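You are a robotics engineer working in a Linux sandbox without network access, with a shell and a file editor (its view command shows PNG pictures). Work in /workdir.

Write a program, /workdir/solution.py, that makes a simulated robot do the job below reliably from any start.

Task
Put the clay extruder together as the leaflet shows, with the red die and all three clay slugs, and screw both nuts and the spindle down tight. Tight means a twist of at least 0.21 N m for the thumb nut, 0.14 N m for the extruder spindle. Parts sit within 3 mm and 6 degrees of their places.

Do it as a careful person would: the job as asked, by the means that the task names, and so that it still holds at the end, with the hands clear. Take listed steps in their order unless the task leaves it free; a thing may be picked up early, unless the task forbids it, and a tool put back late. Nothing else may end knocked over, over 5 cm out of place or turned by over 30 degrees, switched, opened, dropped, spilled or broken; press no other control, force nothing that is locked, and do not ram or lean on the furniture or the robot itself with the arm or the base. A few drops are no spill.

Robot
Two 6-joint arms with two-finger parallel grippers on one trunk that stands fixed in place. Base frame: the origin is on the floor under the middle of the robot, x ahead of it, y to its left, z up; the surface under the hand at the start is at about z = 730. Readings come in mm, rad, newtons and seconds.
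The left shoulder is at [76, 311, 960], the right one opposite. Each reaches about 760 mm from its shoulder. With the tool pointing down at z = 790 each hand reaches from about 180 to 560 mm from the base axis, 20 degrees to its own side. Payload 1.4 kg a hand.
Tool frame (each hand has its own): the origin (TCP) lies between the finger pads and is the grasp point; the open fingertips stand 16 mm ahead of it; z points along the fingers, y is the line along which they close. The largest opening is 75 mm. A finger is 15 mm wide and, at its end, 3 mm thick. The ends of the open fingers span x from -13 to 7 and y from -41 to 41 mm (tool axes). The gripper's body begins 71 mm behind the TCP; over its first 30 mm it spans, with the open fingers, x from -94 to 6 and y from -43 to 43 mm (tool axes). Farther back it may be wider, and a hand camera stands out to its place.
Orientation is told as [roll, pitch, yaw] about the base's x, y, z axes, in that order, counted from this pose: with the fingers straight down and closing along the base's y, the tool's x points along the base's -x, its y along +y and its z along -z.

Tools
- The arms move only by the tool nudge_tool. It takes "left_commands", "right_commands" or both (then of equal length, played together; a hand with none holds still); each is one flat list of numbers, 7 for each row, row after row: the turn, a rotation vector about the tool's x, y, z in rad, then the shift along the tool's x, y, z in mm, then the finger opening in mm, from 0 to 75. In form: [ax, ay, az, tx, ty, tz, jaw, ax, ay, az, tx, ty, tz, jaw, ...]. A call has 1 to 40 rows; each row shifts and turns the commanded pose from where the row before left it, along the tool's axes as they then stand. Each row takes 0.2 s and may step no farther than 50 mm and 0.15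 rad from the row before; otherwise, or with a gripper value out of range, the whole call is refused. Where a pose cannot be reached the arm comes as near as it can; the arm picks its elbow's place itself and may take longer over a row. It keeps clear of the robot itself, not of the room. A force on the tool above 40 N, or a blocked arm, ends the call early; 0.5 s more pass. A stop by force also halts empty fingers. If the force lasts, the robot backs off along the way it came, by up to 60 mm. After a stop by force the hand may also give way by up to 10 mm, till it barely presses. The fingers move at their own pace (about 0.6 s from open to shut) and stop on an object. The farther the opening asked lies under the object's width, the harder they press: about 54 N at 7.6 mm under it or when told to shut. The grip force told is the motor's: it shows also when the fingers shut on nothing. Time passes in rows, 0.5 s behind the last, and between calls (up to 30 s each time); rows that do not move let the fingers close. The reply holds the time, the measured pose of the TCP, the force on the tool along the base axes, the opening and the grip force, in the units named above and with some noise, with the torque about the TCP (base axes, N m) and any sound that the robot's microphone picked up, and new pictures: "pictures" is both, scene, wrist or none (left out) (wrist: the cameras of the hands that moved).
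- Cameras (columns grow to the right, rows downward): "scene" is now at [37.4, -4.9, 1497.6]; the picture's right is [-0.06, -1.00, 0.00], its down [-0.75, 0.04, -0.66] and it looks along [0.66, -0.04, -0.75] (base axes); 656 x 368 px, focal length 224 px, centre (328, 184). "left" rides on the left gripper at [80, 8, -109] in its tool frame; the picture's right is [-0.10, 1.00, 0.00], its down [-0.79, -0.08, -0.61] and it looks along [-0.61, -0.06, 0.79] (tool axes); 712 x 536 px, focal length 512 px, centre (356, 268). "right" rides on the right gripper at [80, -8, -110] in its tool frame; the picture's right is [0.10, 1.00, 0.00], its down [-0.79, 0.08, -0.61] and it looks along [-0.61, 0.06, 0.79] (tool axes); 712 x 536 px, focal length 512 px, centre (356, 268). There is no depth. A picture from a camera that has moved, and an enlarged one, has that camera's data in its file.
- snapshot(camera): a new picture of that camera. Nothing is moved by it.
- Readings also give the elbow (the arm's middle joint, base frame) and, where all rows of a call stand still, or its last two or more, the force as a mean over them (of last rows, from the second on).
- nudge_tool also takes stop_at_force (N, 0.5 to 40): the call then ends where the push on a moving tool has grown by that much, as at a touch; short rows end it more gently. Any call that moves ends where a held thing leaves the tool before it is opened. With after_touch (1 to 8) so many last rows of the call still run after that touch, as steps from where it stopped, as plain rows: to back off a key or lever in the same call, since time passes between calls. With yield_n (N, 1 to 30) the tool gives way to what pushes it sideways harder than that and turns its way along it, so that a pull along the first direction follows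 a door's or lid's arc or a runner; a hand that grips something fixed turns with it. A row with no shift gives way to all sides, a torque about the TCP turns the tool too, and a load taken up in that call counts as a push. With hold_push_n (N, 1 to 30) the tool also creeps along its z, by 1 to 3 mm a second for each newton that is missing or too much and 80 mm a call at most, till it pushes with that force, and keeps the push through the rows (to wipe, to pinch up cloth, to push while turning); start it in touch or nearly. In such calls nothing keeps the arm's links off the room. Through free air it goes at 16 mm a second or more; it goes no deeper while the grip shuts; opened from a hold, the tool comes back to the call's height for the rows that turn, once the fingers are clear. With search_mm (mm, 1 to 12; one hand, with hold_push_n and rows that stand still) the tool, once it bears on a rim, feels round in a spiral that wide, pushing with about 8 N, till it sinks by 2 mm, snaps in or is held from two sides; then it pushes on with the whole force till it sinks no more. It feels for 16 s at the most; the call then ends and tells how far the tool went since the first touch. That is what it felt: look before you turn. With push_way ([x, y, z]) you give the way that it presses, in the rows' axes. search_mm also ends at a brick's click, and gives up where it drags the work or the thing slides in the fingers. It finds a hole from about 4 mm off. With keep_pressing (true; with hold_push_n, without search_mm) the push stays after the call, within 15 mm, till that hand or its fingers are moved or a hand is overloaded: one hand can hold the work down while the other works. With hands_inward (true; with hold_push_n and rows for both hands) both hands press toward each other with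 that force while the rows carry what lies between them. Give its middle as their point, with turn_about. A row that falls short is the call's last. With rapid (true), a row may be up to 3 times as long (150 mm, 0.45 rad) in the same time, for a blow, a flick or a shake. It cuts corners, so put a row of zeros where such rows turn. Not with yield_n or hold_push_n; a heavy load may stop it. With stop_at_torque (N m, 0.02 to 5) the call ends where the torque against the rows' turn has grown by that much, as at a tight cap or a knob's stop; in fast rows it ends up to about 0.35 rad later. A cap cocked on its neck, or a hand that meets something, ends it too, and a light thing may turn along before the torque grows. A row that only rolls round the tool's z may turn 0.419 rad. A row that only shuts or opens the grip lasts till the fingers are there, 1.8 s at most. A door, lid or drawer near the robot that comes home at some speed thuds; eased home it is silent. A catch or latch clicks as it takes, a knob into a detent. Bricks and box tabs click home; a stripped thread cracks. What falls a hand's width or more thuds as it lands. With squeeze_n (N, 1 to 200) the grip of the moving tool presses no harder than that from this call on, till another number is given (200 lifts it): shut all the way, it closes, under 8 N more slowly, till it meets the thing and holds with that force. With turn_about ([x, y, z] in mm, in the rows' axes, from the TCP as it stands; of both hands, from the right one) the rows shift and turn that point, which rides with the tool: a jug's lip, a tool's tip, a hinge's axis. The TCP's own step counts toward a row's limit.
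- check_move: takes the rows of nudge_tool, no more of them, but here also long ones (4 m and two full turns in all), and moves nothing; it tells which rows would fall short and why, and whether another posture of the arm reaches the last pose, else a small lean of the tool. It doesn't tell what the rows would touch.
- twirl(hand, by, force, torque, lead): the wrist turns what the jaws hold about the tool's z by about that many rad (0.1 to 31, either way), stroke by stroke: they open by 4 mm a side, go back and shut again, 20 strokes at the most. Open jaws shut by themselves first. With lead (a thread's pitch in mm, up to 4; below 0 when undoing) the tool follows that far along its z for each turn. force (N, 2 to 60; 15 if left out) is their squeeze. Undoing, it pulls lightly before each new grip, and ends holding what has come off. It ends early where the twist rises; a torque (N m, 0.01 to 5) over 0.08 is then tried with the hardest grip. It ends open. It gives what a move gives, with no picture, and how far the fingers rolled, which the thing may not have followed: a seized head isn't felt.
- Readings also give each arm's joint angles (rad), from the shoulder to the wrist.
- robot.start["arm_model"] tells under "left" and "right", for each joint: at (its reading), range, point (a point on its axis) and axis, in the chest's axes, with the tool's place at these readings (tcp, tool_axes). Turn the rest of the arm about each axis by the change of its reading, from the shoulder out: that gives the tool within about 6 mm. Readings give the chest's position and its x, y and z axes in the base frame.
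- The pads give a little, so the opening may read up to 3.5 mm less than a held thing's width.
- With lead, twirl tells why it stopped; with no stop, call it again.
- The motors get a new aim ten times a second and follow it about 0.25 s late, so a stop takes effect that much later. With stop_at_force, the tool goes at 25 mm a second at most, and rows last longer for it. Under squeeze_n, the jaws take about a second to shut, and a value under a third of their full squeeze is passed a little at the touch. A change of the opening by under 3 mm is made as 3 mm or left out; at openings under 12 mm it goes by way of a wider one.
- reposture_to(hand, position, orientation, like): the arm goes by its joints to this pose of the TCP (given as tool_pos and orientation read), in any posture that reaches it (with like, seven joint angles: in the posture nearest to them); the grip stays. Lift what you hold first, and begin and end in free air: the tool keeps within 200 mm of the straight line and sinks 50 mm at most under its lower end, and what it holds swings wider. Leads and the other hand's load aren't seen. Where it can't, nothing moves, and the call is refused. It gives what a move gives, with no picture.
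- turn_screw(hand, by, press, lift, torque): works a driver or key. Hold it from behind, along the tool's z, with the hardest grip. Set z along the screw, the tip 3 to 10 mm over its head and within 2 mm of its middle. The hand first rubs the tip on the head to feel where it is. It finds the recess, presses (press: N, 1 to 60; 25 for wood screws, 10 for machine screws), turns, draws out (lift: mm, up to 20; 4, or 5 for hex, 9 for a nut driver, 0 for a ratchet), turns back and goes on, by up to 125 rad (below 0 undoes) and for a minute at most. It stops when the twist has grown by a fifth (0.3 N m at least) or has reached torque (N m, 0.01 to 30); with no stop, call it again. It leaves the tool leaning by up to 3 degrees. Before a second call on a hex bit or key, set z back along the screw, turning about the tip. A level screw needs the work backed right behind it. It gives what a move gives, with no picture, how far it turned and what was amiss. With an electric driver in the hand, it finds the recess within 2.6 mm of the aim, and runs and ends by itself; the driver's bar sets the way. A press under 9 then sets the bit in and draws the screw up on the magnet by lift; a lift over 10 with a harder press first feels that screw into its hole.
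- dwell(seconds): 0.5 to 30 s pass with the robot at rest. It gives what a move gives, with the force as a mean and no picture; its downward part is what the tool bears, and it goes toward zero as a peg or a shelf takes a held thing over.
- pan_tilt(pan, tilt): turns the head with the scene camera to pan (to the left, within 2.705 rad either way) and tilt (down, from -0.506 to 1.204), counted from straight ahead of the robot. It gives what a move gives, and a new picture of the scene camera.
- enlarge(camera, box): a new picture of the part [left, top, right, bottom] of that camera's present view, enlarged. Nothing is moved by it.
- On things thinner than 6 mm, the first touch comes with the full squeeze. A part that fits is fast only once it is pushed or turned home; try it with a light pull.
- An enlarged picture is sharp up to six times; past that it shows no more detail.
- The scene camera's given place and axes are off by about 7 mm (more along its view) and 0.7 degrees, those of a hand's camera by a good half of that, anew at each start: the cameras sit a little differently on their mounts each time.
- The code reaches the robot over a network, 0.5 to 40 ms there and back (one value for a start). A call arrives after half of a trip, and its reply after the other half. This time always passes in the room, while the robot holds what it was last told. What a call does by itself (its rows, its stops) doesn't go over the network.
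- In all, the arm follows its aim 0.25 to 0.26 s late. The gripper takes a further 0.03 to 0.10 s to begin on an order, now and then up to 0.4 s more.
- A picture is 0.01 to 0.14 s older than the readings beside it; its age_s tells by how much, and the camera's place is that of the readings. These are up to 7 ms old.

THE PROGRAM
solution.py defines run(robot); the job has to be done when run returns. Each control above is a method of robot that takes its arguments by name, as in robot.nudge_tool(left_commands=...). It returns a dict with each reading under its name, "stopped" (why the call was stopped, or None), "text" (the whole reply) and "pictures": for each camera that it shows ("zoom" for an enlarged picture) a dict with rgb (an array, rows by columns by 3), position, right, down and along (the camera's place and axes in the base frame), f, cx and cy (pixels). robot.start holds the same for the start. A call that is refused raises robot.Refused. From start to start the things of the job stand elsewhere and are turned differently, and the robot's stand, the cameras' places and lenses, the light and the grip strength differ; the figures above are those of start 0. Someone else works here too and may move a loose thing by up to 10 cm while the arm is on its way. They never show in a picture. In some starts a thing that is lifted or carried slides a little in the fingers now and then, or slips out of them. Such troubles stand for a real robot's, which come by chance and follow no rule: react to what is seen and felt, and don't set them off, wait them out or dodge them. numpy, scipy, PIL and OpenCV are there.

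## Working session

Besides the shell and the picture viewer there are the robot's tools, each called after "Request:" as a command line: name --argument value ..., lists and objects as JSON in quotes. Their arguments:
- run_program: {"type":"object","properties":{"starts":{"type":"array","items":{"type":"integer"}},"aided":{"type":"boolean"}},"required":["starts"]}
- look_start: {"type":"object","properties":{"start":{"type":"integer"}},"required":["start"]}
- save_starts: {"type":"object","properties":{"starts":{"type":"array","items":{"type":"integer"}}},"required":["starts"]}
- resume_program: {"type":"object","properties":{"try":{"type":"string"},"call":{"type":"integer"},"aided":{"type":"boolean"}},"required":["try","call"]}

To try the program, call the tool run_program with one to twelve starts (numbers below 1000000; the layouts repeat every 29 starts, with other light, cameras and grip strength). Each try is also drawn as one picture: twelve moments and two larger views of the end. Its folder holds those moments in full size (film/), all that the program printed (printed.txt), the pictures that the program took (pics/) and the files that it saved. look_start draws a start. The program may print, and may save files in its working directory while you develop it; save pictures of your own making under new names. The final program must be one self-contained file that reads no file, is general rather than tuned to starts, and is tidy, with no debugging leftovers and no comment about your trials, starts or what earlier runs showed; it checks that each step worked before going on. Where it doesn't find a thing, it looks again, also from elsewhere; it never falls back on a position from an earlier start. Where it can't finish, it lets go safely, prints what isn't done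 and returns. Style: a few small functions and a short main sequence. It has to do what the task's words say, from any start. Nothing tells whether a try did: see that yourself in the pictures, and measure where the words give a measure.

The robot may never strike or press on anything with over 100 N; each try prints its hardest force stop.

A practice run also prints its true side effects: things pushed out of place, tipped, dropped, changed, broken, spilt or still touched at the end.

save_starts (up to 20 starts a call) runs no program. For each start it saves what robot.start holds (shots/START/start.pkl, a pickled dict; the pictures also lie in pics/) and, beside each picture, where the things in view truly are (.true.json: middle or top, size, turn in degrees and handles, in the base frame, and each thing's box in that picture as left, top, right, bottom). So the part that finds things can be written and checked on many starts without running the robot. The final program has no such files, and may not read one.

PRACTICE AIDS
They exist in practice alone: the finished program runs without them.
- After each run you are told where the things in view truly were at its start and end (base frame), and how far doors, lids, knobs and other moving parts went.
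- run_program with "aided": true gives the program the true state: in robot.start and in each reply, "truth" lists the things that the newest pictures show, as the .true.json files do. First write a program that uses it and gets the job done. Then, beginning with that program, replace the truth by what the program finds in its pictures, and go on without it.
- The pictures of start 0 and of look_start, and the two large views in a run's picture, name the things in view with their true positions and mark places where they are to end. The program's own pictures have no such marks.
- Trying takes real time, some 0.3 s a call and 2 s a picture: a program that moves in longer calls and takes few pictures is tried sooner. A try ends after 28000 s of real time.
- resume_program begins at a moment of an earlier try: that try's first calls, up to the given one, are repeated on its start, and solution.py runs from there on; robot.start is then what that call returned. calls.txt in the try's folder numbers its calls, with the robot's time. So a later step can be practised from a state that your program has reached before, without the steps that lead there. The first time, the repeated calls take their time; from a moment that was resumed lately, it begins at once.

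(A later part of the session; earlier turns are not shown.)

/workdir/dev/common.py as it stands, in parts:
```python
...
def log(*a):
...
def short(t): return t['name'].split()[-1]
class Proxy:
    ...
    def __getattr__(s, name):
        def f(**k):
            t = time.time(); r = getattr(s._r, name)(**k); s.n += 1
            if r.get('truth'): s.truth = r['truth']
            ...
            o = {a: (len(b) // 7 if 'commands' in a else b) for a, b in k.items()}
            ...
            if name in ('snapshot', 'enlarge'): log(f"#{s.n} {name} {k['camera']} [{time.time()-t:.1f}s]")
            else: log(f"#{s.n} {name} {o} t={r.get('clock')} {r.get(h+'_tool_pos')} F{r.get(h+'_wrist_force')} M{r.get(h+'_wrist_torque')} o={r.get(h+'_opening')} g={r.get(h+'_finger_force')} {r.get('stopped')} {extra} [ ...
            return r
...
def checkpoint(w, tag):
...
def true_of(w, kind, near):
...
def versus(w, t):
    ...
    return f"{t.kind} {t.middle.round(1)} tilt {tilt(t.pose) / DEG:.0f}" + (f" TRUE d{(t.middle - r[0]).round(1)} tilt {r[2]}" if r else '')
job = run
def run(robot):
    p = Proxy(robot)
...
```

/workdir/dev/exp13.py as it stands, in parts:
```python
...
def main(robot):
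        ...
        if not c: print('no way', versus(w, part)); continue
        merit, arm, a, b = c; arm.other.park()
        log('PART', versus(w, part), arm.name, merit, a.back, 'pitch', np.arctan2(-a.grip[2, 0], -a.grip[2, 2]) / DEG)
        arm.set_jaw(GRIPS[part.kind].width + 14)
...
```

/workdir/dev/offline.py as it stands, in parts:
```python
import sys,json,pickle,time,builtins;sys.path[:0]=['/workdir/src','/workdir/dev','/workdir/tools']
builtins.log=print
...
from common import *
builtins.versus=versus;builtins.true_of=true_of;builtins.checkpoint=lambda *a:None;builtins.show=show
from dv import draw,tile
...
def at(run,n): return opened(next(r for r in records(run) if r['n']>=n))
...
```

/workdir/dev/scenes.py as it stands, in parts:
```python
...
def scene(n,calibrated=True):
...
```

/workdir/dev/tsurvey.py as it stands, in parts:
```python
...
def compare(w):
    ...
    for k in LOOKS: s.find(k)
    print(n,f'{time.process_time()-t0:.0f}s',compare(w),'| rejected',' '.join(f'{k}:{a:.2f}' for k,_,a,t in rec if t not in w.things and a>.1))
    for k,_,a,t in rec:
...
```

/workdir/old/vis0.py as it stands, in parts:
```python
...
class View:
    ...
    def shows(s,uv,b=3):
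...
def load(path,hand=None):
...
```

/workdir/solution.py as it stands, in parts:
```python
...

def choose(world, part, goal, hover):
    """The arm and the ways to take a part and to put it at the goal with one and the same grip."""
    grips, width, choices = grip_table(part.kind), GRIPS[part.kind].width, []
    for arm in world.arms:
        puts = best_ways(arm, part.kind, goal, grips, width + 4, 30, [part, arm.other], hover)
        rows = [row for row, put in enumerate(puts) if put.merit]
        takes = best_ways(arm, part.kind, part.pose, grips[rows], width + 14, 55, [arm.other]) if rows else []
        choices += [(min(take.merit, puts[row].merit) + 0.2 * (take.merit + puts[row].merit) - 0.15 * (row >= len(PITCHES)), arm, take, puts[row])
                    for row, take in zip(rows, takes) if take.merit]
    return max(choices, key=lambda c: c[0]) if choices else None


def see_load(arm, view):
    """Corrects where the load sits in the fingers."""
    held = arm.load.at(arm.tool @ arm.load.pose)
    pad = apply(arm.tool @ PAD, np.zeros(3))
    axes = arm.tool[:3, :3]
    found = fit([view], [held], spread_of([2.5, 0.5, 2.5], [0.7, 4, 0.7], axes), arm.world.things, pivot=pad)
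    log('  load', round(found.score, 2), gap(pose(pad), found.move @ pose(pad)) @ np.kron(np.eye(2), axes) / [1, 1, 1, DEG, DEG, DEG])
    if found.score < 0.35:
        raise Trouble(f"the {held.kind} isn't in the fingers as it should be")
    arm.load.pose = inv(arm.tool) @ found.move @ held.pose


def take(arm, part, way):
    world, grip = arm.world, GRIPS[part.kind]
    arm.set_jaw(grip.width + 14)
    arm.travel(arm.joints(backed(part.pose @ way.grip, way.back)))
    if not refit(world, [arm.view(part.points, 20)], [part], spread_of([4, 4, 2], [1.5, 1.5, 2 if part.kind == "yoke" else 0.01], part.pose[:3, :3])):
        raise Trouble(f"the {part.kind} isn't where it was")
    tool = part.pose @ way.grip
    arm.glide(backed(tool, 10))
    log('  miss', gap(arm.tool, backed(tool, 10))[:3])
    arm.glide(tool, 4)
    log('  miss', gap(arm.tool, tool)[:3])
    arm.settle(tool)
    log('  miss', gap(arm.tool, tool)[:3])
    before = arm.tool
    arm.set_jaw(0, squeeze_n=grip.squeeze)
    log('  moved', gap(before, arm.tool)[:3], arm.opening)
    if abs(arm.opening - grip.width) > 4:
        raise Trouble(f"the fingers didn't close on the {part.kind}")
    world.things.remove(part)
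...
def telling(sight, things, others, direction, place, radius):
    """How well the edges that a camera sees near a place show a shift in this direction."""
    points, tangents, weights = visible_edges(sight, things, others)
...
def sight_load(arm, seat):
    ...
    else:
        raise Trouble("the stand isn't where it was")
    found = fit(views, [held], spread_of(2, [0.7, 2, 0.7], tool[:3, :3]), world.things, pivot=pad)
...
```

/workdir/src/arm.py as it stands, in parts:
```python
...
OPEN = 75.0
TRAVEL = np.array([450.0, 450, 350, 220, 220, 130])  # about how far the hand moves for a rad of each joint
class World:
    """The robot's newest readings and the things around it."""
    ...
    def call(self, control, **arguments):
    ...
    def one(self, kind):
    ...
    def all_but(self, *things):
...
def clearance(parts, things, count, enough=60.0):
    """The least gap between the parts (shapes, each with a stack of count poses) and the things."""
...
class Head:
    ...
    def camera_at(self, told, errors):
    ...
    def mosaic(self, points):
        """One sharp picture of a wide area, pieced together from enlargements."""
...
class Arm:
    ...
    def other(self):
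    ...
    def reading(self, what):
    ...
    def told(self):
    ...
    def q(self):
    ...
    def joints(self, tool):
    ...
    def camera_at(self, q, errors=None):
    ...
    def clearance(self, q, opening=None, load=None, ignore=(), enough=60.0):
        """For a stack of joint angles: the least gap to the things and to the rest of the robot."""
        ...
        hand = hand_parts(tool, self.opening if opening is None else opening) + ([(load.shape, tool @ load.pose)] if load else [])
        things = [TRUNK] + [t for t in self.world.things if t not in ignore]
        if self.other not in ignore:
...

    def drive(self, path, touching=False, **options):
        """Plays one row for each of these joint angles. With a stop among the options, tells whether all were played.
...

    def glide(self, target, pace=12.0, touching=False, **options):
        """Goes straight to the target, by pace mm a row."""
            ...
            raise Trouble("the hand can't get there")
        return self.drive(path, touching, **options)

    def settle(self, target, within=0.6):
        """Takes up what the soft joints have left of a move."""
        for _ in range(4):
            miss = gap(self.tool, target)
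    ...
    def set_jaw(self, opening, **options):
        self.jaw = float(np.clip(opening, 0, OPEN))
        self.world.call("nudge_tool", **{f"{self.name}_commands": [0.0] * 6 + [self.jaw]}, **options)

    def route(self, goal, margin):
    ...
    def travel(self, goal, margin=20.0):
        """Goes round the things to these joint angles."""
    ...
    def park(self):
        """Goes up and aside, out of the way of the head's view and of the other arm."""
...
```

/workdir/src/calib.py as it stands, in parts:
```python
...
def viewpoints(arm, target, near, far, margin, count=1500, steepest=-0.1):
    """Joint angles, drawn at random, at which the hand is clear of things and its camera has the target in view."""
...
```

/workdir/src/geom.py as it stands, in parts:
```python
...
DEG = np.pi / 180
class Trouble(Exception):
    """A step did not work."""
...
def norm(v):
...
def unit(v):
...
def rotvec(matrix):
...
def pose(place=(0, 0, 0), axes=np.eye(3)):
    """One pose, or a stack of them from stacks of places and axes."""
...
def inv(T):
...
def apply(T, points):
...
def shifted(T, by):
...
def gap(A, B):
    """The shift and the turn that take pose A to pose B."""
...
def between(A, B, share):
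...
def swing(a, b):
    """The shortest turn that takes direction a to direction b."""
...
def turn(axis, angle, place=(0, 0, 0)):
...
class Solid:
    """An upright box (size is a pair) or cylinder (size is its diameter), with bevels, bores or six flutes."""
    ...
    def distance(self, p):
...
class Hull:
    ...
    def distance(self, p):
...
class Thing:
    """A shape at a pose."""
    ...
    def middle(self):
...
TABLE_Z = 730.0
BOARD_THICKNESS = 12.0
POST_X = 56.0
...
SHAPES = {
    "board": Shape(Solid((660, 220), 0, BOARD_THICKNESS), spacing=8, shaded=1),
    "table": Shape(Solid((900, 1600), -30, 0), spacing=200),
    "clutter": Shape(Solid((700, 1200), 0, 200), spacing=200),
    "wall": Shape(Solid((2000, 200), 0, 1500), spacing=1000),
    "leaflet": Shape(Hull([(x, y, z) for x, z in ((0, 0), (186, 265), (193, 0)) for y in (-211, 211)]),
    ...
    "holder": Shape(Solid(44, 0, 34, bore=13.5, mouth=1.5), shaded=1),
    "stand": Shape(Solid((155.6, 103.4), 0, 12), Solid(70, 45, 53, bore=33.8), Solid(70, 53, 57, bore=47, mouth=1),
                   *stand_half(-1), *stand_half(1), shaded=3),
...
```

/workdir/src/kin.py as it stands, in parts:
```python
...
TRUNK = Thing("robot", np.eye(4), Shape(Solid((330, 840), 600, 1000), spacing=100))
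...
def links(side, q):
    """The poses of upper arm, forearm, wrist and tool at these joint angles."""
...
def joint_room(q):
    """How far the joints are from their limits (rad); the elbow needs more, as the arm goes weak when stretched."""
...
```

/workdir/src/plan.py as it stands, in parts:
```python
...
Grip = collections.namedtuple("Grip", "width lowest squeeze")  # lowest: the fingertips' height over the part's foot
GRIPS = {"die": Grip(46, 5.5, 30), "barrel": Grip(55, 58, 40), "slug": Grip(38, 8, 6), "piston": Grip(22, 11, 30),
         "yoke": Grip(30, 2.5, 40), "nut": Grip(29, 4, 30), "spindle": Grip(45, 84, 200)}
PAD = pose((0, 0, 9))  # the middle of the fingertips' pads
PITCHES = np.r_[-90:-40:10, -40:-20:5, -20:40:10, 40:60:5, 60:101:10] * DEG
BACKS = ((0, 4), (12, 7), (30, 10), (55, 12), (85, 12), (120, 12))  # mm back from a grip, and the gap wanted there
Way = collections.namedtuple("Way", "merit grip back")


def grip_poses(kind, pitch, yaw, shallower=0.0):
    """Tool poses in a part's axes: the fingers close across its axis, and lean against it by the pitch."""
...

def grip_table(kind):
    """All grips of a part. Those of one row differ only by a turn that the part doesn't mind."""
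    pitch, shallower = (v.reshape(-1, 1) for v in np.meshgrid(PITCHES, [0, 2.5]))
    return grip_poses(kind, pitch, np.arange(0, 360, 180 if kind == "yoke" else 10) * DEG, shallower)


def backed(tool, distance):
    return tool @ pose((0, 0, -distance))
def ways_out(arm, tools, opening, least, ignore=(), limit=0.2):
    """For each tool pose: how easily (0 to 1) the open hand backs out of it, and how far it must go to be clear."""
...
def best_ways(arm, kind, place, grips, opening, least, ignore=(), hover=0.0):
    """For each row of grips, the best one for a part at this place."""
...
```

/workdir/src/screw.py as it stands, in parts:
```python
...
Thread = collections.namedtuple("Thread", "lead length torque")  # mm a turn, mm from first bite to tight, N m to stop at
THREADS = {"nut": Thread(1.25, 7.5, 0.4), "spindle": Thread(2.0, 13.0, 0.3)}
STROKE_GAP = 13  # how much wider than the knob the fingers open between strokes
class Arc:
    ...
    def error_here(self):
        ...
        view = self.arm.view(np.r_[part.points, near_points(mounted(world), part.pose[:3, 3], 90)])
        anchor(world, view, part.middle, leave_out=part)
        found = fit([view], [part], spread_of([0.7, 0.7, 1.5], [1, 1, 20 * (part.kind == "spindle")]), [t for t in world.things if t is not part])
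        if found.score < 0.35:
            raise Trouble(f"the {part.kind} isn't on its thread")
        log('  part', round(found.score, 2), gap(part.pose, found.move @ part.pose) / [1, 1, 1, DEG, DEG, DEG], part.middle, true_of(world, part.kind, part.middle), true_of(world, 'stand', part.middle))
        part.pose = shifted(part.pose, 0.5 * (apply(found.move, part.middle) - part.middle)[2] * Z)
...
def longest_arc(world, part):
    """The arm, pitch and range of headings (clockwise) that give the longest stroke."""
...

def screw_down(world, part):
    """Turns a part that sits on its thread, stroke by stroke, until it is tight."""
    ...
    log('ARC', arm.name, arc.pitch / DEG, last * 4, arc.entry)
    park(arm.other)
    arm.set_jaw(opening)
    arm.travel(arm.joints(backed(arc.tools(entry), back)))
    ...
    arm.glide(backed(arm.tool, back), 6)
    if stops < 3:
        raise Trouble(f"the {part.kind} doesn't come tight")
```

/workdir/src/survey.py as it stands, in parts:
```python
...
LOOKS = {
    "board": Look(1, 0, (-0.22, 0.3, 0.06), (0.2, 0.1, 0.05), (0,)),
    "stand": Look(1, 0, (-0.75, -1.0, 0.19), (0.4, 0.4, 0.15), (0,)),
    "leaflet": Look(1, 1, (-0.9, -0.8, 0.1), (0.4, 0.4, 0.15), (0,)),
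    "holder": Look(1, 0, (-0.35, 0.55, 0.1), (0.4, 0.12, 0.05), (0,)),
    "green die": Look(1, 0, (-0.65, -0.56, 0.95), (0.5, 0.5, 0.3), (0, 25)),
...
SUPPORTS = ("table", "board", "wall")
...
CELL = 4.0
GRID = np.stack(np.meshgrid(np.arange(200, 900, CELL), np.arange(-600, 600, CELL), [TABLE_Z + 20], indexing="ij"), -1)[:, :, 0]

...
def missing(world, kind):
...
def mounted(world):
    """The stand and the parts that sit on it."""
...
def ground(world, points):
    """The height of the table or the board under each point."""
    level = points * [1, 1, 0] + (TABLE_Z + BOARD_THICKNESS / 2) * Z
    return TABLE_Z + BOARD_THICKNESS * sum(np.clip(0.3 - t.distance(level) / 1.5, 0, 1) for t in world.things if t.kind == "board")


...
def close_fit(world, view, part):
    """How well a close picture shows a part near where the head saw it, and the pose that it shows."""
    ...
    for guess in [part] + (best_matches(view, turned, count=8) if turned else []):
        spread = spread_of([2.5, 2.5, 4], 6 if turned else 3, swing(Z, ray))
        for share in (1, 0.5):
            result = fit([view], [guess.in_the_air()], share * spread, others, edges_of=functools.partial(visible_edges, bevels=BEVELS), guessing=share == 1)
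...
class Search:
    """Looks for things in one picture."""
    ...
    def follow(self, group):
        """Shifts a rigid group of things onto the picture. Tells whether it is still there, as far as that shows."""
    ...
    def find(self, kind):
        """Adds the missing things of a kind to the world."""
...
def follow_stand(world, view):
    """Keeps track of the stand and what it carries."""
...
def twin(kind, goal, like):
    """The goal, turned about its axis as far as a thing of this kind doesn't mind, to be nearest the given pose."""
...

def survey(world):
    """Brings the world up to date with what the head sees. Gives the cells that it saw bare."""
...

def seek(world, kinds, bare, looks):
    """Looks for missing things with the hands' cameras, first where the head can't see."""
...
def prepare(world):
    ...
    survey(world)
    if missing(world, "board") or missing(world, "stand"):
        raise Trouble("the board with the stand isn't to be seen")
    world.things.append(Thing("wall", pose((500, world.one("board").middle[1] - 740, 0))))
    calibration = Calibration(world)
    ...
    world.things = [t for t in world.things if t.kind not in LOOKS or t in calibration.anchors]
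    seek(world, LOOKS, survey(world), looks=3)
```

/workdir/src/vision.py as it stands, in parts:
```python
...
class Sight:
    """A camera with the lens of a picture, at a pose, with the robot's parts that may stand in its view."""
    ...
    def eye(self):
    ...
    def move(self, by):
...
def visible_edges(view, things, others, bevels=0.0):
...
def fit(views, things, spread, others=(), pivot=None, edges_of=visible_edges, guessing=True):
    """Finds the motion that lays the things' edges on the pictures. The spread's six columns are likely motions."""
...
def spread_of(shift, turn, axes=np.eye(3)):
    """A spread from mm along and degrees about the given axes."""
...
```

```bash
cd /workdir && python - <<'E'
s=open('src/arm.py').read()
a=s.index("    def drive(self, path");b=s.index("    def glide(")
s=s[:a]+'''    def play(self, rows, **options):
        """Plays rows of shifts and turns. Tells why they were cut short, if they were."""
        commands = np.insert(rows, 6, self.jaw, axis=1).ravel().tolist()
        reply = self.world.call("nudge_tool", **{f"{self.name}_commands": commands}, **options)
        if self.load and self.opening < 12:
            kind, self.load, self.aim = self.load.kind, None, self.told
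            raise Trouble(f"the {kind} slipped out of the fingers")
        return reply["stopped"] or "out of reach" in reply["text"] and "out of reach"

    def drive(self, path, touching=False, **stops):
        """Plays one row for each of these joint angles. Tells whether none of the stops came first.

        A free hand counts from where it stands, which takes up the sag of the joints; one that touches
        something counts from its last aim, so that its push doesn't pile up."""
        aims = np.r_[[self.aim if touching else self.told], links(self.side, np.asarray(path))[3]]
        while norm(gap(*aims[:2])[3:]) > 0.149:
            aims = np.insert(aims, 1, between(*aims[:2], 0.5), axis=0)
        steps = inv(aims[:-1]) @ aims[1:]
        rows = np.c_[rotvec(steps[:, :3, :3]), steps[:, :3, 3]]
        for first in range(0, len(rows), 40):
            if why := self.play(rows[first:first + 40], **stops):
                self.aim = self.told
                if not stops:
                    raise Trouble(f"the {self.name} arm was stopped: {why}")
                return False
        self.aim = aims[-1]
        return True

'''+s[b:]
s=s.replace('''        self.world.call("nudge_tool", **{f"{self.name}_commands": [0.0] * 6 + [self.jaw]}, **options)
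''','''        self.play(np.zeros((1, 6)), **options)
''')
s=s.replace('''    def glide(self, target, pace=12.0, touching=False, **options):''','''    def glide(self, target, pace=12.0, touching=False):''').replace("        return self.drive(path, touching, **options)\n","        self.drive(path, touching)\n")
s=s.replace("things = [TRUNK] + [t for t in self.world.things if t not in ignore]","things = [TRUNK] + self.world.all_but(*ignore)")
s=s.replace('''    def settle(self, target, within=0.6):
        """Takes up what the soft joints have left of a move."""
        for _ in range(4):''','''    def settle(self, target, within=1.0):
        """Takes up what the soft joints have left of a move."""
        for _ in range(3):''')
open('src/arm.py','w').write(s)

s=open('src/survey.py').read()
s=s.replace('''    """The height of the table or the board under each point."""
    level = points * [1, 1, 0] + (TABLE_Z + BOARD_THICKNESS / 2) * Z
    return TABLE_Z + BOARD_THICKNESS * sum(np.clip(0.3 - t.distance(level) / 1.5, 0, 1) for t in world.things if t.kind == "board")
''','''    """The height of the table, the board or the stand's foot under each point."""
    insides = (0.3 - t.distance(points * [1, 1, 0] + (t.pose[2, 3] + PLATE / 2) * Z) / 1.5 for t in world.things if t.kind in ("board", "stand"))
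    return TABLE_Z + PLATE * sum(np.clip(inside, 0, 1) for inside in insides)
''').replace("BOARD_THICKNESS","PLATE").replace("[TABLE_Z + 20]","[TABLE_Z + 28]")
s=s.replace('''        spread = spread_of([2.5, 2.5, 4], 6 if turned else 3, swing(Z, ray))
''','''        spread = spread_of([2.5, 2.5, 4], 0, swing(Z, ray)) + spread_of(0, {"yoke": 3, "spindle": [2, 2, 20]}.get(part.kind, 6), guess.pose[:3, :3])
''')
a=s.index("def survey(world):");b=s.index("def seek(")
s=s[:a]+'''def update(world, known=()):
    """Brings the world up to date with what the head sees. Gives the cells that it saw bare."""
    view = world.head.mosaic(np.array(list(itertools.product((220, 800), (-580, 580), (TABLE_Z, TABLE_Z + 70)))))
    world.things = [t for t in world.things if t.kind != "clutter"]
    search = Search(world, view)
    world.things = [t for t in world.things if t in known or t.kind not in LOOKS or t.kind == "stand" or not t.resting or search.follow([t])]
    if missing(world, "board"):
        Search(world, view).find("board")
    if not missing(world, "stand"):
        follow_stand(world, view)
    search = Search(world, view)
    for kind in LOOKS:
        search.find(kind)
    return search.bare


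def survey(world, kinds=(), looks=0):
    """Looks at everything with the arms out of the way, and then for things of these kinds that are missing."""
    for arm in world.arms:
        arm.park()
    bare = update(world)
    if missing(world, "board") or missing(world, "stand"):
        raise Trouble("the board with the stand isn't to be seen")
    seek(world, kinds, bare, looks)


'''+s[b:]
s=s.replace('''    if missing(world, "board") or missing(world, "stand"):
        raise Trouble("the board with the stand isn't to be seen")
    world.things.append(Thing("wall"''','''    world.things.append(Thing("wall"''')
s=s.replace("    seek(world, LOOKS, survey(world), looks=3)","    survey(world, LOOKS, looks=3)")
open('src/survey.py','w').write(s)
s=open('src/geom.py').read()
s=s.replace("BOARD_THICKNESS = 12.0","PLATE = 12.0  # the thickness of the board and of the stand's foot").replace("BOARD_THICKNESS","PLATE").replace("Solid((155.6, 103.4), 0, 12)","Solid((155.6, 103.4), 0, PLATE)")
open('src/geom.py','w').write(s)

s=open('src/plan.py').read()
s=s.replace('"slug": Grip(38, 8, 6)','"slug": Grip(38, 10, 6)')
s=s.replace('''    return grip_poses(kind, pitch, np.arange(0, 360, 180 if kind == "yoke" else 10) * DEG, shallower)
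''','''    return grip_poses(kind, pitch, spins(kind), shallower)
''').replace('''def grip_table(kind):''','''def spins(kind):
    """The turns about its axis that a part doesn't mind."""
    return np.arange(0, 360, 180 if kind == "yoke" else 10) * DEG


def grip_table(kind):''').replace('''"""All grips of a part. Those of one row differ only by a turn that the part doesn't mind."""''','''"""All grips of a part. Those of one row differ only by a spin."""''')
s=s.replace('''Way = collections.namedtuple("Way", "merit grip back")
''','''LOOK_FROM = 55  # mm back from a grip
Way = collections.namedtuple("Way", "merit grip back")
Choice = collections.namedtuple("Choice", "merit arm part way")
''')
s+='''

def choose(world, part, goal, hover):
    """The best arm and way to take a part, so that it can be put at the goal with the same grip."""
    def judged(choice):
        arm, way = choice.arm, choice.way
        sight = Sight(arm.lens, arm.camera_at(arm.joints(backed(part.pose @ way.grip, LOOK_FROM))), [])
        shown = visible_edges(sight, [part], world.all_but(part))[2].sum() / visible_edges(sight, [part], [])[2].sum()
        return choice._replace(merit=choice.merit * min(shown / 0.7, 1))

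    grips, width, choices = grip_table(part.kind), GRIPS[part.kind].width, []
    for arm in world.arms:
        puts = best_ways(arm, part.kind, goal, grips, width + 4, 30, [part, arm.other], hover)
        rows = [row for row, put in enumerate(puts) if put.merit]
        takes = best_ways(arm, part.kind, part.pose, grips[rows], width + 14, LOOK_FROM, [arm.other]) if rows else []
        choices += [Choice(0.7 * min(take.merit, puts[row].merit) + 0.15 * (take.merit + puts[row].merit) - 0.1 * (row >= len(PITCHES)), arm, part, take)
                    for row, take in zip(rows, takes) if take.merit]
    return best(map(judged, sorted(choices, key=lambda c: -c.merit)[:12]))


def best(choices):
    return max(choices, key=lambda choice: choice.merit, default=Choice(0.0, None, None, None))


def free_rests(world, kind, ignore=(), count=1000):
    """Poses, drawn at random, at which a part would lie on the board well clear of other things."""
    rng, board, shape = world.rng, world.one("board"), SHAPES[kind]
    axes = turn(Z, rng.uniform(0, 2 * np.pi, count)) @ turn(X, 78 * DEG * (kind == "spindle"))
    spots = apply(board.pose, rng.uniform([-300, -90, PLATE], [300, 90, PLATE], (count, 3)))
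    rests = pose(spots) @ axes @ pose(-shape.middle)
    points = apply(rests, shape.points[::5])
    rests[:, 2, 3] += spots[:, 2] - points[..., 2].min(1)
    on_board = (abs(apply(inv(board.pose), points.reshape(-1, 3))[:, :2]).reshape(count, -1, 2) < [320, 100]).all((1, 2))
    gaps = clearance([(shape, rests)], [t for t in world.all_but(*ignore) if t.kind not in SUPPORTS], count)
    order = np.argsort(norm(spots[:, :2] - [400, 0]) / 8 - gaps + rng.normal(0, 10, count))
    return rests[order[(on_board & (gaps > 20))[order]]]


def choose_relay(world, part, goal, hover):
    """A place to put a part down, from which it is easier to take to the goal, and the choice that gets it there."""
    home, found = part.pose, (0.0, None, None)
    for rest in free_rests(world, part.kind, [part])[:40]:
        first = choose(world, part, rest, 15)
        if first.merit > found[0]:
            part.pose = rest
            merit = min(first.merit, choose(world, part, goal, hover).merit + 0.1)
            part.pose = home
            found = max(found, (merit, first, rest), key=lambda f: f[0])
        if found[0] > 0.8:
            break
    return found
'''
open('src/plan.py','w').write(s)
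E
cat > src/job.py <<'E'
from plan import *


# ---------------------------------------------------------------- taking, carrying and putting down

def apart(A, B):
    """How far two poses are apart, in mm and in degrees."""
    step = gap(A, B)
    return np.array([norm(step[:3]), norm(step[3:]) / DEG])


def see_load(arm, view):
    """Corrects where the load sits in the fingers."""
    held, pad, axes = arm.held, (arm.tool @ PAD)[:3, 3], arm.tool[:3, :3]
    found = fit([view], [held], spread_of([2.5, 0.5, 2.5], [0.7, 4, 0.7], axes), arm.world.things, pivot=pad)
    if found.score < 0.7:
        wide = fit([view], [held], spread_of([6, 1, 6], [3, 15, 3], axes), arm.world.things, pivot=pad)
        found = wide if wide.score > found.score + 0.1 else found
    log('  load', round(found.score, 2), gap(pose(pad), found.move @ pose(pad)) @ np.kron(np.eye(2), axes) / [1, 1, 1, DEG, DEG, DEG])
    if found.score < 0.35:
        raise Trouble(f"the {held.kind} isn't in the fingers as it should be")
    arm.load.pose = inv(arm.tool) @ found.move @ held.pose


def approach(arm, part, way):
    """Brings the open hand before a part and looks again. Tells whether all is as planned."""
    world, planned, opening = arm.world, part.at(part.pose), GRIPS[part.kind].width + 14
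    arm.other.park()
    arm.set_jaw(opening)
    arm.travel(arm.joints(backed(part.pose @ way.grip, way.back)))
    if way.back > LOOK_FROM:
        arm.glide(backed(part.pose @ way.grip, LOOK_FROM), 10)
    score, seen = close_fit(world, arm.view(part.points, 25), part)
    if score < 0.42:
        world.things.remove(part)
        world.mirages.append(part)
        raise Trouble(f"the {part.kind} isn't where it was")
    before = world.things
    update(world, known=[part])
    moved = set(world.things) - set(before)
    part.pose = twin(part.kind, seen, part.pose)
    log('  seen', versus(world, part), 'shift', part.middle - planned.middle, apart(part.pose, planned.pose), 'moved', [t.kind for t in moved])
    if moved and not ways_out(arm, (planned.pose @ way.grip)[None], opening, LOOK_FROM, [part])[0][0]:
        return False
    return norm(part.middle - planned.middle) < 10 and apart(part.pose, planned.pose)[1] < 8


def grasp(arm, part, way):
    """Shuts the fingers on a part that they stand before, and lifts it."""
    grip, tool = GRIPS[part.kind], part.pose @ way.grip
    arm.glide(backed(tool, 12))
    arm.glide(tool, 4)
    arm.settle(tool)
    log('  miss', gap(arm.tool, tool)[:3])
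    arm.set_jaw(0, squeeze_n=grip.squeeze)
    if not -7 < arm.opening - grip.width < 3:
        raise Trouble(f"the fingers didn't close on the {part.kind}")
    arm.world.things.remove(part)
    arm.load = Thing(part.kind, inv(arm.tool) @ part.pose, resting=False)
    arm.load.pose[1, 3] -= (inv(arm.tool) @ tool @ PAD)[1, 3]
    arm.glide(shifted(arm.tool, 30 * Z), 6)
    see_load(arm, arm.view(arm.held.points, 15))
    log('  held', versus(arm.world, arm.held))


def tool_for(arm, place, like):
    """The tool pose near the given one that holds the load at a place."""
    return twin(arm.load.kind, place, like @ arm.load.pose) @ inv(arm.load.pose)


def way_to(arm, place, hover):
    """The best way to put the load at a place, as it sits in the fingers now."""
    grips = turn(Z, spins(arm.load.kind)) @ inv(arm.load.pose)
    return best_ways(arm, arm.load.kind, shifted(place, 2 * Z), grips[None], arm.opening + 5, 30, [arm.other], hover - 2)[0]


def bring(arm, place, way, hover):
    """Carries the load to hover over a place."""
    if not way.merit:
        raise Trouble(f"the {arm.load.kind} can't be put there with this grip")
    arm.travel(arm.joints(backed(shifted(place @ way.grip, hover * Z), way.back)))
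    see_load(arm, arm.view(arm.held.points, 15))
    arm.glide(shifted(tool_for(arm, place, place @ way.grip), hover * Z), 8)


def let_go(arm, back):
    """Opens the fingers and backs off. Gives the part that they held."""
    part, here = Thing(arm.load.kind, arm.held.pose), arm.tool
    arm.load = None
    arm.world.things.append(part)
    arm.set_jaw(arm.opening + 6)
    arm.glide(backed(here, back), 6)
    return part


def put_down(arm, rest):
    """Lays the load on the board."""
    way = way_to(arm, rest, 15)
    bring(arm, rest, way, 15)
    arm.glide(shifted(tool_for(arm, rest, arm.tool), -Z), 3)
    let_go(arm, way.back)


def fetch(world, kind, goal, hover):
    """Takes a part with a grip that lets it be put at the goal, if need be by way of another place. Gives the arm."""
    for _ in range(6):
        parts = [t for t in world.things if t.kind == kind and t.resting]
        if not parts:
            raise Trouble(f"the {kind} isn't to be found")
        choice, rest = best(choose(world, part, goal, hover) for part in parts), None
        if choice.merit < 0.4:
            merit, *relay = max((choose_relay(world, part, goal, hover) for part in parts), key=lambda f: f[0])
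            log('  relay', choice.merit, merit)
            choice, rest = relay if merit > choice.merit + 0.15 else (choice, None)
        if not choice.arm:
            raise Trouble(f"no hand can take the {kind}")
        log('FETCH', versus(world, choice.part), choice.arm.name, round(choice.merit, 2), choice.way.back, 'pitch', round(np.arctan2(-choice.way.grip[2, 0], -choice.way.grip[2, 2]) / DEG), rest is not None and rest[:3, 3])
        if approach(*choice[1:]):
            grasp(*choice[1:])
            if rest is None:
                return choice.arm
            put_down(choice.arm, rest)
            survey(world, [kind], looks=3)
    raise Trouble(f"the {kind} can't be got hold of")


def withdraw(arm):
    """Gets a hand out from among the things, and its load onto the board."""
    arm.set_jaw(0 if arm.load else max(arm.jaw, arm.opening + 6))
    if arm.clearance(arm.q[None], load=arm.load, enough=20)[0] < 15:
        back = -arm.tool[:3, 2]
        paths = [arm.joints(shifted(arm.tool, np.outer(range(4, 41, 4), unit(way)))) for way in (Z, back, Z + back)]
        arm.drive(max(paths, key=lambda q: min(arm.clearance(q, load=arm.load).min(), 100 * joint_room(q).min())))
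    if arm.load:
        survey_beside = arm.other.park()
        rests = free_rests(arm.world, arm.load.kind)[:25]
        put_down(arm, max(rests, key=lambda rest: min(way_to(arm, rest, 15).merit, 1)))


# ---------------------------------------------------------------- mounting a part on the stand

def near_points(things, place, radius):
    points = np.concatenate([t.points for t in things])
    return points[norm(points - place) < radius]


def telling(sight, things, others, direction, place, radius):
    """How well the edges that a camera sees near a place show a shift in this direction."""
    points, tangents, weights = visible_edges(sight, things, others)
    across = unit(np.cross(tangents, points - sight.eye)) @ direction
    return (weights * across ** 2 * (norm(points - place) < radius)).sum()


def watch(arm, part, seat, depth):
    """Sends a free hand to where its camera best sees a part shift against its seat in the direction depth."""
    world, foot = arm.world, part.pose[:3, 3]
    group = [t for t in mounted(world) if t is not part]
    loose = [t for t in world.all_but(part, *group) if t.kind not in SUPPORTS]
    if arm.jaw < OPEN:
        arm.park()
        arm.set_jaw(OPEN)
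    choices = np.r_[[arm.q], viewpoints(arm, (foot + seat) / 2, 200, 380, 35)]
    lines = arm.camera_at(choices)[:, :3, 3] - foot
    promise = 2 * norm(np.cross(unit(lines), depth)) - norm(lines) / 1000 - norm((choices - arm.q) * TRAVEL) / 3000

    def worth(i):
        sight = arm.sight(choices[i])
        seen = min(telling(sight, [part], group + loose, depth, foot, 60), telling(sight, group, loose + [part], depth, seat, 70))
        return promise[i] + np.log(min(seen, 60) + 0.1) + 0.3 * (i == 0)

    chosen = max([0, *np.argsort(-promise)[:120:3]], key=worth)
    log('  watch', len(choices), chosen, round(promise[chosen], 2), round(np.exp(worth(chosen) - promise[chosen])), lines[chosen])
    if chosen:
        arm.travel(choices[chosen], margin=30)


def anchor(world, view, part, place):
    """Corrects a picture's camera pose by the stand, leaving a part aside. Tells whether enough of the stand shows."""
    group, spread = [t for t in mounted(world) if t is not part], spread_of(2, 0.4)
    found = fit([view], group, spread, [part, *world.all_but(part, *group)], pivot=place)
    doubt = np.linalg.eigvalsh(inv(found.firmness + inv(spread) ** 2)[:3, :3]) ** 0.5
    log('  anchor', view.owner.name, round(found.score, 2), gap(pose(place), found.move @ pose(place)) / [1, 1, 1, DEG, DEG, DEG], doubt)
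    if found.score < 0.45 or doubt[1] > 0.5:
        return False
    view.move(inv(found.move))
    return True


def second_view(arm, first, part, seat):
    """Two pictures of a part at its seat from different sides, both tied to the stand; the first one is on offer."""
    world = arm.world
    views = [first] if anchor(world, first, part, seat) else []
    for _ in range(4):
        watch(arm.other, part, seat, unit(seat - (views or [first])[-1].eye))
        view = arm.other.view(np.r_[part.points, near_points(mounted(world), seat, 70)])
        if anchor(world, view, part, seat):
            views.append(view)
        if len(views) == 2:
            return views
    raise Trouble("the stand isn't where it was")


def sight_load(arm, seat):
    """Where the load truly is against the stand."""
    world = arm.world
    view = arm.view(np.r_[arm.held.points, near_points(mounted(world), seat[:3, 3], 70)])
    see_load(arm, view)
    views = second_view(arm, view, arm.held, seat[:3, 3])
    tool = view.pose @ inv(arm.mount)
    pad, held = (tool @ PAD)[:3, 3], arm.load.at(tool @ arm.load.pose)
    found = fit(views, [held], spread_of(2, [0.7, 2, 0.7], tool[:3, :3]), world.things, pivot=pad)
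    log('  load2', round(found.score, 2), gap(pose(pad), found.move @ pose(pad)) @ np.kron(np.eye(2), tool[:3, :3]) / [1, 1, 1, DEG, DEG, DEG], 'OFF', offset(held.kind, seat, found.move @ held.pose), true_off(world, held.kind, seat))
    if found.score < 0.4:
        raise Trouble(f"the {held.kind} isn't in the fingers as it should be")
    return found.move @ held.pose


def sight_part(arm, part):
    """How well a part on the stand shows at its pose, and where it truly is."""
    world, seat = arm.world, part.pose[:3, 3]
    views = second_view(arm, arm.view(np.r_[part.points, near_points(mounted(world), seat, 70)]), part, seat)
    found = fit(views, [part], spread_of(1.5, [2, 2, 20 if part.kind == "spindle" else 1]), world.all_but(part))
    log('  part', round(found.score, 2), 'OFF', offset(part.kind, part.pose, found.move @ part.pose), true_off(world, part.kind, part.pose))
    return found.score, found.move @ part.pose


def offset(kind, seat, seen):
    """How far a part is beside its seat and over it (mm), and how far it is turned from it (degrees)."""
    step = gap(twin(kind, seat, seen), seen)
    return np.array([norm(step[:2]), step[2], norm(step[3:]) / DEG])


def line_up(arm, seat, hover):
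    """Gets the load right over its seat. Gives the tool pose at which it will sit there."""
    for _ in range(3):
        seen = sight_load(arm, seat)
        tool = twin(arm.load.kind, seat, seen) @ inv(seen) @ arm.tool
        if (offset(arm.load.kind, seat, seen)[::2] < [3, 2]).all():
            break
        arm.glide(shifted(tool, hover * Z), 4)
    return tool


def lower(arm, tool, step, feeling):
    """Lowers the load into its seat. Where it is caught on the rim, it stops, or feels round for the way in."""
    def height():
        log('  lower', gap(tool, arm.tool) / [1, 1, 1, DEG, DEG, DEG], arm.reading("wrist_force"))
        return gap(tool, arm.tool)[2]

    for attempt in range(4):
        if attempt == 0 or norm(gap(tool, arm.tool)[:2]) > 0.7:
            arm.glide(shifted(tool, (step.depth + 2) * Z), 2)
            height()
    arm.glide(shifted(tool, (step.depth - 6) * Z), 1.5)
    if height() > step.depth - 1.5 and feeling:
        arm.play(np.zeros((2, 6)), hold_push_n=5, search_mm=3, push_way=(-arm.told[2, :3]).tolist())
        arm.aim = arm.told
    if height() < step.depth - 1.5 and step.depth > 6:
        arm.glide(shifted(arm.aimed, (-(0 if step.fall else 3) - gap(tool, arm.aimed)[2]) * Z), 2, touching=True)
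    arm.glide(shifted(arm.aimed, np.clip(height() - gap(tool, arm.aimed)[2] - 1.5, 0, 5) * Z), touching=True)


def insert(arm, seat, step):
    """Puts the hovering load into its seat."""
    for attempt in range(5):
        tool = line_up(arm, seat, step.hover)
        lower(arm, tool, step, feeling=attempt > 0 and not step.fall)
        off = offset(step.kind, seat, sight_load(arm, seat))
        if (off < [2, min(step.depth - 1.2, 3), 3.5]).all():
            return
        arm.glide(shifted(arm.aimed, (step.hover - gap(tool, arm.aimed)[2]) * Z), 3, touching=True)
    raise Trouble(f"the {step.kind} doesn't go into its place")


def mount(world, step):
    """Takes a part and puts it in its place on the stand."""
    def seat():
        return world.one("stand").pose @ pose((step.x, 0, step.z))

    survey(world, [step.kind], looks=0 if any(t.kind == step.kind and t.resting for t in world.things) else 8)
    arm = fetch(world, step.kind, seat(), step.hover)
    checkpoint(world, 'taken')
    way = way_to(arm, seat(), step.hover)
    bring(arm, seat(), way, step.hover)
    insert(arm, seat(), step)
    part = let_go(arm, way.back)
    part.pose, part.resting = twin(step.kind, seat(), part.pose), False
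    score, seen = sight_part(arm, part)
    if step.fall and score < 0.45:
        part.pose = shifted(part.pose, -step.fall * Z)
    elif step.fall or score < 0.4 or (offset(step.kind, seat(), seen) > [2, 1.8, 4]).any():
        part.resting = True
        part.pose = close_fit(world, arm.view(part.points, 25), part)[1]
        raise Trouble(f"the {step.kind} doesn't sit in its place")
E
cat > src/main.py <<'E'
from screw import *


# ---------------------------------------------------------------- the job

class Step(collections.namedtuple("Step", "name kind x z depth fall")):
    """A part is let go with its foot at x and z in the stand's axes, depth under the rim of its seat; a slug then falls."""

    @property
    def hover(self):
        return self.depth + 7


STEPS = [
    Step("red die", "die", 0, 53, 4, 0),
    Step("barrel", "barrel", 0, 57, 10, 0),
    Step("first slug", "slug", 0, 133, 8, 66),
    Step("second slug", "slug", 0, 133, 8, 44),
    Step("third slug", "slug", 0, 133, 8, 22),
    Step("piston", "piston", 0, 133, 8, 0),
    Step("yoke", "yoke", 0, 160, 24, 0),
    Step("first nut", "nut", POST_X, 181.5, 2.5, 0),
    Step("second nut", "nut", -POST_X, 181.5, 2.5, 0),
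    Step("spindle", "spindle", 0, 169, 11, 0),
]


def do_step(world, step):
    """Mounts the step's part, unless it is on the stand already, and screws it down if it has a thread."""
    if len(mounted(world)) <= STEPS.index(step) + 1:
        mount(world, step)
        checkpoint(world, 'mounted')
    if step.kind in THREADS:
        screw_down(world, mounted(world)[-1], step)


def persist(world, action, *arguments, tries=6):
    """Does something; when it goes wrong, clears the hands and starts over."""
    for attempt in range(tries):
        try:
            for arm in world.arms if attempt else ():
                withdraw(arm)
            return action(world, *arguments)
        except (Trouble, world.robot.Refused) as trouble:
            last = trouble
            log('TROUBLE', trouble); print(world.robot.n, str(trouble)[:100])
    raise Trouble(str(last))


def clear_hands(world):
    for arm in world.arms:
        arm.park()


def run(robot, world=None, first=0):
    todo = STEPS[first:]
    try:
        if not world:
            world = World(robot)
            persist(world, prepare)
        while todo:
            checkpoint(world, todo[0].name)
            persist(world, do_step, todo[0])
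            todo.pop(0)
    except Trouble as trouble:
        print(f"Not done: {', '.join(step.name for step in todo)} ({trouble}).")
    try:
        persist(world, clear_hands)
    except Trouble as trouble:
        print(f"The hands aren't clear ({trouble}).")
    world.head.view(mounted(world)[0].points); print(report(world))
E
python - <<'E'
s=open('/workdir/src/screw.py').read()
s=s.replace("anchor(world, view, part.middle, leave_out=part)","anchor(world, view, part, part.middle)")
s=s.replace("[t for t in world.things if t is not part])","world.all_but(part))")
s=s.replace("    park(arm.other)\n","    arm.other.park()\n")
s=s.replace("def screw_down(world, part):","def screw_down(world, part, step):")
s=s.replace("log('  part', round(found.score, 2), gap(part.pose, found.move @ part.pose) / [1, 1, 1, DEG, DEG, DEG], part.middle, true_of(world, part.kind, part.middle), true_of(world, 'stand', part.middle))","log('  knob', round(found.score, 2), gap(part.pose, found.move @ part.pose) / [1, 1, 1, DEG, DEG, DEG], round(part.pose[2, 3] - world.one('stand').pose[2, 3], 1), true_off(world, part.kind, part.pose))")
s=s.replace('''    if stops < 3:
        raise Trouble(f"the {part.kind} doesn't come tight")''','''    part.pose = twin(part.kind, world.one("stand").pose @ pose((step.x, 0, step.z - thread.length)), part.pose)
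    score, seen = sight_part(arm, part)
    if stops < 3 or score < 0.4 or offset(part.kind, part.pose, seen)[1] > 1.5:
        part.pose = shifted(part.pose, (seen - part.pose)[2, 3] * Z)
        raise Trouble(f"the {part.kind} doesn't come tight")''')
s=s.replace('"spindle": Thread(2.0, 13.0, 0.3)','"spindle": Thread(2.0, 12.5, 0.3)')
open('/workdir/src/screw.py','w').write(s)
s=open('/workdir/dev/common.py').read()
s=s.replace("job = run\n",'''def true_off(w, kind, seat):
    """the true place of the part's foot against the seat, by way of the true stand"""
    st = true_of(w, 'stand', seat[:3, 3])
    if not st: return ''
    mine = w.one('stand'); T = twin('stand', turn(Z, st[1] * DEG, st[0]) @ pose((0, 0, -92)), mine.pose) @ inv(mine.pose) @ seat
    r = true_of(w, kind, apply(T, SHAPES[kind].middle))
    return r and f"TRUE {(r[0] - apply(T, SHAPES[kind].middle)).round(1)} yaw {r[1]} tilt {r[2]} stand {st}"
def report(w):
    st = true_of(w, 'stand', np.zeros(3))
    if not st: return ''
    T = inv(turn(Z, st[1] * DEG, st[0]) @ pose((0, 0, -92)))
    return ' '.join(f"{short(t)}{apply(T, t['centre']).round().astype(int).tolist()}/{t['tilt']}" for t in w.robot.truth if short(t) in GRIPS and norm(apply(T, t['centre'])[:2]) < 70)
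job = run
''')
open('/workdir/dev/common.py','w').write(s)
s=open('/workdir/dev/offline.py').read()
s=s.replace("builtins.show=show","builtins.show=show;builtins.true_off=true_off")
open('/workdir/dev/offline.py','w').write(s)
s=open('/workdir/src/job.py').read()
s=s.replace("survey_beside = arm.other.park()","arm.other.park()")
open('/workdir/src/job.py','w').write(s)
E
cat > dev/dry.py <<'E'
import sys;sys.path.insert(0,'/workdir/dev')
from scenes import *
for n in map(int,sys.argv[1:]):
    f=f'/tmp/world{n}.pkl';w,v=scene(n)
    if not os.path.exists(f):
        Search(w,v).find('board');s=Search(w,v)
        for k in LOOKS: s.find(k)
        pickle.dump([(t.kind,t.pose) for t in w.things],open(f,'wb'));print(n,'found:',__import__('tsurvey').compare(w))
    w.things=[Thing(*t) for t in pickle.load(open(f,'rb'))]+[Thing('wall',pose((500,w.true[0].middle[1]*0+[t for t in w.true if t.kind=='board'][0].middle[1]-740,0)))]
    out=f'{n:2d}';t0=time.process_time()
    for st in STEPS:
        seat=w.one('stand').pose@pose((st.x,0,st.z));parts=[t for t in w.things if t.kind==st.kind and t.resting]
        if not parts: out+=f' {st.kind} MISSING';w.things.append(Thing(st.kind,shifted(seat,-st.fall*Z),resting=False));continue
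        c=best(choose(w,p,seat,st.hover) for p in parts);out+=f' {st.kind[:3]} {c.arm.name[0] if c.arm else "-"}{c.merit:.1f}'
        if c.merit<.4:
            m,c2,rest=max((choose_relay(w,p,seat,st.hover) for p in parts),key=lambda f:f[0]);out+=f'(RELAY {m:.1f})'
            c=c2 or c
        w.things.remove(c.part or parts[0]);p=Thing(st.kind,shifted(seat,-st.fall*Z),resting=False);w.things.append(p)
        if st.kind in THREADS:
            try: a=longest_arc(w,p);out+=f'[{a.arm.name[0]}{4*len(a.yaws)-4}]'
            except Trouble: out+='[NO ARC]'
            p.pose=shifted(p.pose,-THREADS[st.kind].length*Z)
    print(out,f'{time.process_time()-t0:.0f}s',flush=True)
E
export OMP_NUM_THREADS=1; (timeout 560 python dev/dry.py 0 1 2 3 4 5 6 7 > /tmp/o1 2>&1 & timeout 560 python dev/dry.py 8 9 10 11 12 13 14 24 > /tmp/o2 2>&1; wait); cat /tmp/o1 /tmp/o2 | cut -c1-300
```

```text
0 found: 
 0 die l0.8 bar l1.0 slu l1.0 slu l1.0 slu l1.0 pis r0.8 yok r0.9 nut l1.0[l168] nut r1.0[l144] spi r1.0[l136] 9s
1 found: nut d4 tilt 49-33
 1 die l0.8 bar r1.0 slu l1.0 slu l1.0 slu l1.0 pis l0.8 yok l0.9 nut l1.0[l144] nut l0.6[l104] spi r1.0[l136] 6s
2 found: nut d12 tilt 49-27
 2 die l0.7 bar l1.1 slu r1.0 slu r0.9 slu l0.9 pis r0.7 yok r0.9 nut r1.0[r144] nut r0.6[l144] spi r1.0[r136] 5s
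3 found: 
 3 die l0.8 bar l1.1 slu l1.0 slu l1.0 slu l1.0 pis l0.9 yok r0.5 nut l1.0[l176] nut l1.0[l152] spi r1.0[l144] 6s
4 found: 
 4 die r0.8 bar l1.1 slu l1.0 slu l1.0 slu l0.9 pis r0.7 yok -0.0(RELAY 0.0) nut r1.0[l168] nut r0.9[r160] spi r1.0[l136] 9s
5 found: nut d178 tilt 50-50
 5 die l0.8 bar l1.1 slu l1.0 slu l0.9 slu l0.9 pis r0.8 yok r0.5 nut r1.0[l152] nut MISSING spi r1.0[l136] 5s
6 found: 
 6 die l0.9 bar l1.0 slu l1.0 slu l1.0 slu l0.9 pis l0.8 yok r0.9 nut l1.0[l160] nut l1.0[l136] spi r1.0[l136] 5s
7 found: piston d224 tilt 36+17; nut d3 tilt 47-28
 7 die l0.5 bar l1.0 slu l1.0 slu l1.0 slu l1.0 pis r0.4(RELAY 0.0) yok l0.9 nut l1.0[l208] nut l1.0[l176] spi r0.6[l144] 15s
8 found: 
 8 die l0.5 bar r1.0 slu l1.0 slu l1.0 slu l1.0 pis l0.8 yok r0.9 nut l1.0[l200] nut r1.0[l160] spi r1.1[l144] 9s
9 found: NO piston
Traceback (most recent call last):
  File "/workdir/dev/dry.py", line 9, in <module>
    w.things=[Thing(*t) for t in pickle.load(open(f,'rb'))]+[Thing('wall',pose((500,w.true[0].middle[1]*0+[t for t in w.true if t.kind=='board'][0].middle[1]-740,0)))]
                                                                                                          ~~~~~~~~~~~~~~~~~~~~~~~~~~~~~~~~~~~~~~^^^
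IndexError: list index out of range
```

```bash
cd /workdir && python - <<'E'
s=open('src/plan.py').read()
a=s.index("def grip_table(kind):");b=s.index("def backed(")
s=s[:a]+'''def grip_table(kind, makeshift):
    """The grips of a part; those of one row differ only by a spin. Makeshift ones will only do to move it about."""
    rows = [(pitch, 0.0, shallower) for shallower in (0, 2.5) for pitch in PITCHES]
    if makeshift and kind == "yoke":
        rows += [(pitch, yaw * DEG, 13.0) for pitch in PITCHES[::2] for yaw in range(15, 180, 15)]  # by the bush
    pitch, yaw, shallower = np.array(rows).T[..., None]
    return grip_poses(kind, pitch, yaw + spins(kind), shallower)


'''+s[b:]
s=s.replace("def choose(world, part, goal, hover):","def choose(world, part, goal, hover, makeshift=False):").replace("grip_table(part.kind)","grip_table(part.kind, makeshift)")
s=s.replace("first = choose(world, part, rest, 15)","first = choose(world, part, rest, 15, makeshift=True)")
open('src/plan.py','w').write(s)
s=open('dev/dry.py').read()
s=s.replace("+[Thing('wall',pose((500,w.true[0].middle[1]*0+[t for t in w.true if t.kind=='board'][0].middle[1]-740,0)))]",";w.things.append(Thing('wall',pose((500,w.one('board').middle[1]-740,0))))")
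open('dev/dry.py','w').write(s)
E
export OMP_NUM_THREADS=1; (timeout 570 python dev/dry.py 4 15 16 17 18 19 20 21 22 23 > /tmp/o1 2>&1 & timeout 570 python dev/dry.py 9 10 11 12 13 14 24 25 26 27 28 > /tmp/o2 2>&1; wait); cat /tmp/o1 /tmp/o2 | grep -v "found: $" | cut -c1-300
```

```text
 4 die r0.8 bar l1.1 slu l1.0 slu l1.0 slu l0.9 pis r0.7 yok -0.0(RELAY 0.9) nut r1.0[l168] nut r0.9[r160] spi r1.0[l136] 7s
15 found: nut d3 tilt 20-20
15 die l0.5 bar l1.1 slu l1.0 slu l1.0 slu l1.0 pis l0.9 yok r0.9 nut l1.0[l208] nut -0.0(RELAY 0.7)[l176] spi r1.0[l144] 26s
16 die l0.8 bar l1.1 slu r1.0 slu r0.9 slu l0.9 pis r0.8 yok r1.0 nut r1.0[r152] nut r1.0[r168] spi r1.0[r136] 6s
17 die l0.9 bar r1.0 slu l1.0 slu l1.0 slu l1.0 pis r0.8 yok l0.8 nut r1.0[l128] nut r1.0[l160] spi r1.0[l136] 6s
18 found: piston d272 tilt 0+48; nut d3 tilt 21-21
18 die r0.8 bar l1.0 slu l1.0 slu l1.0 slu l0.9 pis -0.0(RELAY 0.0) yok l0.9 nut r1.0[r152] nut r0.9[l152] spi r1.1[l136] 15s
19 found: nut d11 tilt 21-13
19 die l0.8 bar l1.0 slu l1.0 slu l1.0 slu l0.9 pis r0.8 yok r0.9 nut r1.0[l160] nut r1.0[r192] spi r1.1[r144] 7s
20 found: nut d9 tilt 21-10
20 die l0.9 bar r1.1 slu r1.0 slu l1.0 slu l1.0 pis r0.9 yok r0.9 nut r1.0[r144] nut r1.0[r176] spi r1.1[r136] 6s
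21 die l0.8 bar l1.0 slu l1.0 slu l1.0 slu l0.9 pis r0.8 yok r0.8 nut r1.0[l144] nut l1.0[l168] spi r0.7[l136] 6s
22 die l0.8 bar r1.1 slu l1.0 slu l1.0 slu l1.0 pis r0.8 yok r0.9 nut r1.0[r160] nut r0.9[l144] spi r1.1[r136] 7s
23 found: die d0 tilt 0+7
23 die l0.8 bar l1.1 slu l1.0 slu l1.0 slu l0.9 pis r0.8 yok l0.9 nut r1.0[r144] nut r1.0[l152] spi r1.1[l136] 6s
 9 die l0.8 bar l1.1 slu l1.0 slu l1.0 slu l0.9 piston MISSING yok -0.0(RELAY 0.3) nut r1.0[r144] nut l1.0[l144] spi r1.0[l136] 10s
10 found: nut d4 tilt 20-20
10 die l0.8 bar l1.1 slu l1.0 slu l1.0 slu l1.0 pis l0.8 yok r0.9 nut l1.0[l152] nut r1.0[r152] spi r0.9[l136] 6s
11 found: slug d0 tilt 0+7; nut d4 tilt 21-21
11 die l0.6 bar l1.0 slu l1.0 slu l1.0 slu l1.0 pis l0.8 yok r0.9 nut r1.0[l192] nut -0.0(RELAY 0.0)[l144] spi r1.1[l144] 22s
12 die l0.7 bar r1.1 slu l0.9 slu l0.9 slu l0.9 pis l0.8 yok r0.9 nut l1.0[l144] nut r0.9[r144] spi r0.8[r136] 5s
13 found: NO leaflet
13 die l0.5 bar r1.0 slu l0.9 slu l0.9 slu l0.9 pis l0.7 yok r0.9 nut l1.0[r144] nut r1.0[r96] spi r1.0[l128] 4s
14 found: nut d9 tilt 50-17; nut d6 tilt 90-90
14 die l0.8 bar r1.1 slu r1.0 slu l0.9 slu l0.9 pis r0.8 yok r0.9 nut r1.1[r160] nut r0.5[r200] spi r1.1[r144] 6s
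24 found: piston d1 tilt 34-6; nut d3 tilt 21-16
24 die l0.4 bar r1.0 slu l0.9 slu l0.9 slu l0.9 pis l0.7 yok -0.0(RELAY 0.9) nut l1.0[l136] nut r0.9[r112] spi r1.0[l128] 4s
25 found: nut d3 tilt 21-21
25 die l0.9 bar r1.1 slu l0.9 slu l0.9 slu l0.9 pis r0.8 yok r0.8 nut r1.0[l144] nut -0.0(RELAY 1.0)[r112] spi r1.0[l136] 6s
26 found: slug d3 tilt 38-13; nut d2 tilt 49-30
26 die l0.8 bar l1.1 slu l1.0 slu l1.0 slu l0.9 pis l0.8 yok r1.0 nut r1.0[l168] nut r0.8[l144] spi r0.7[l136] 6s
27 die l0.7 bar l1.0 slu r1.0 slu r0.9 slu r0.9 pis r0.8 yok r0.9 nut r1.0[r152] nut r1.0[r128] spi r1.0[r136] 6s
28 die l0.8 bar l1.1 slu r1.0 slu l1.0 slu l1.0 pis l0.8 yok r0.9 nut r1.0[r160] nut r1.0[l144] spi r1.0[r136] 6s
```

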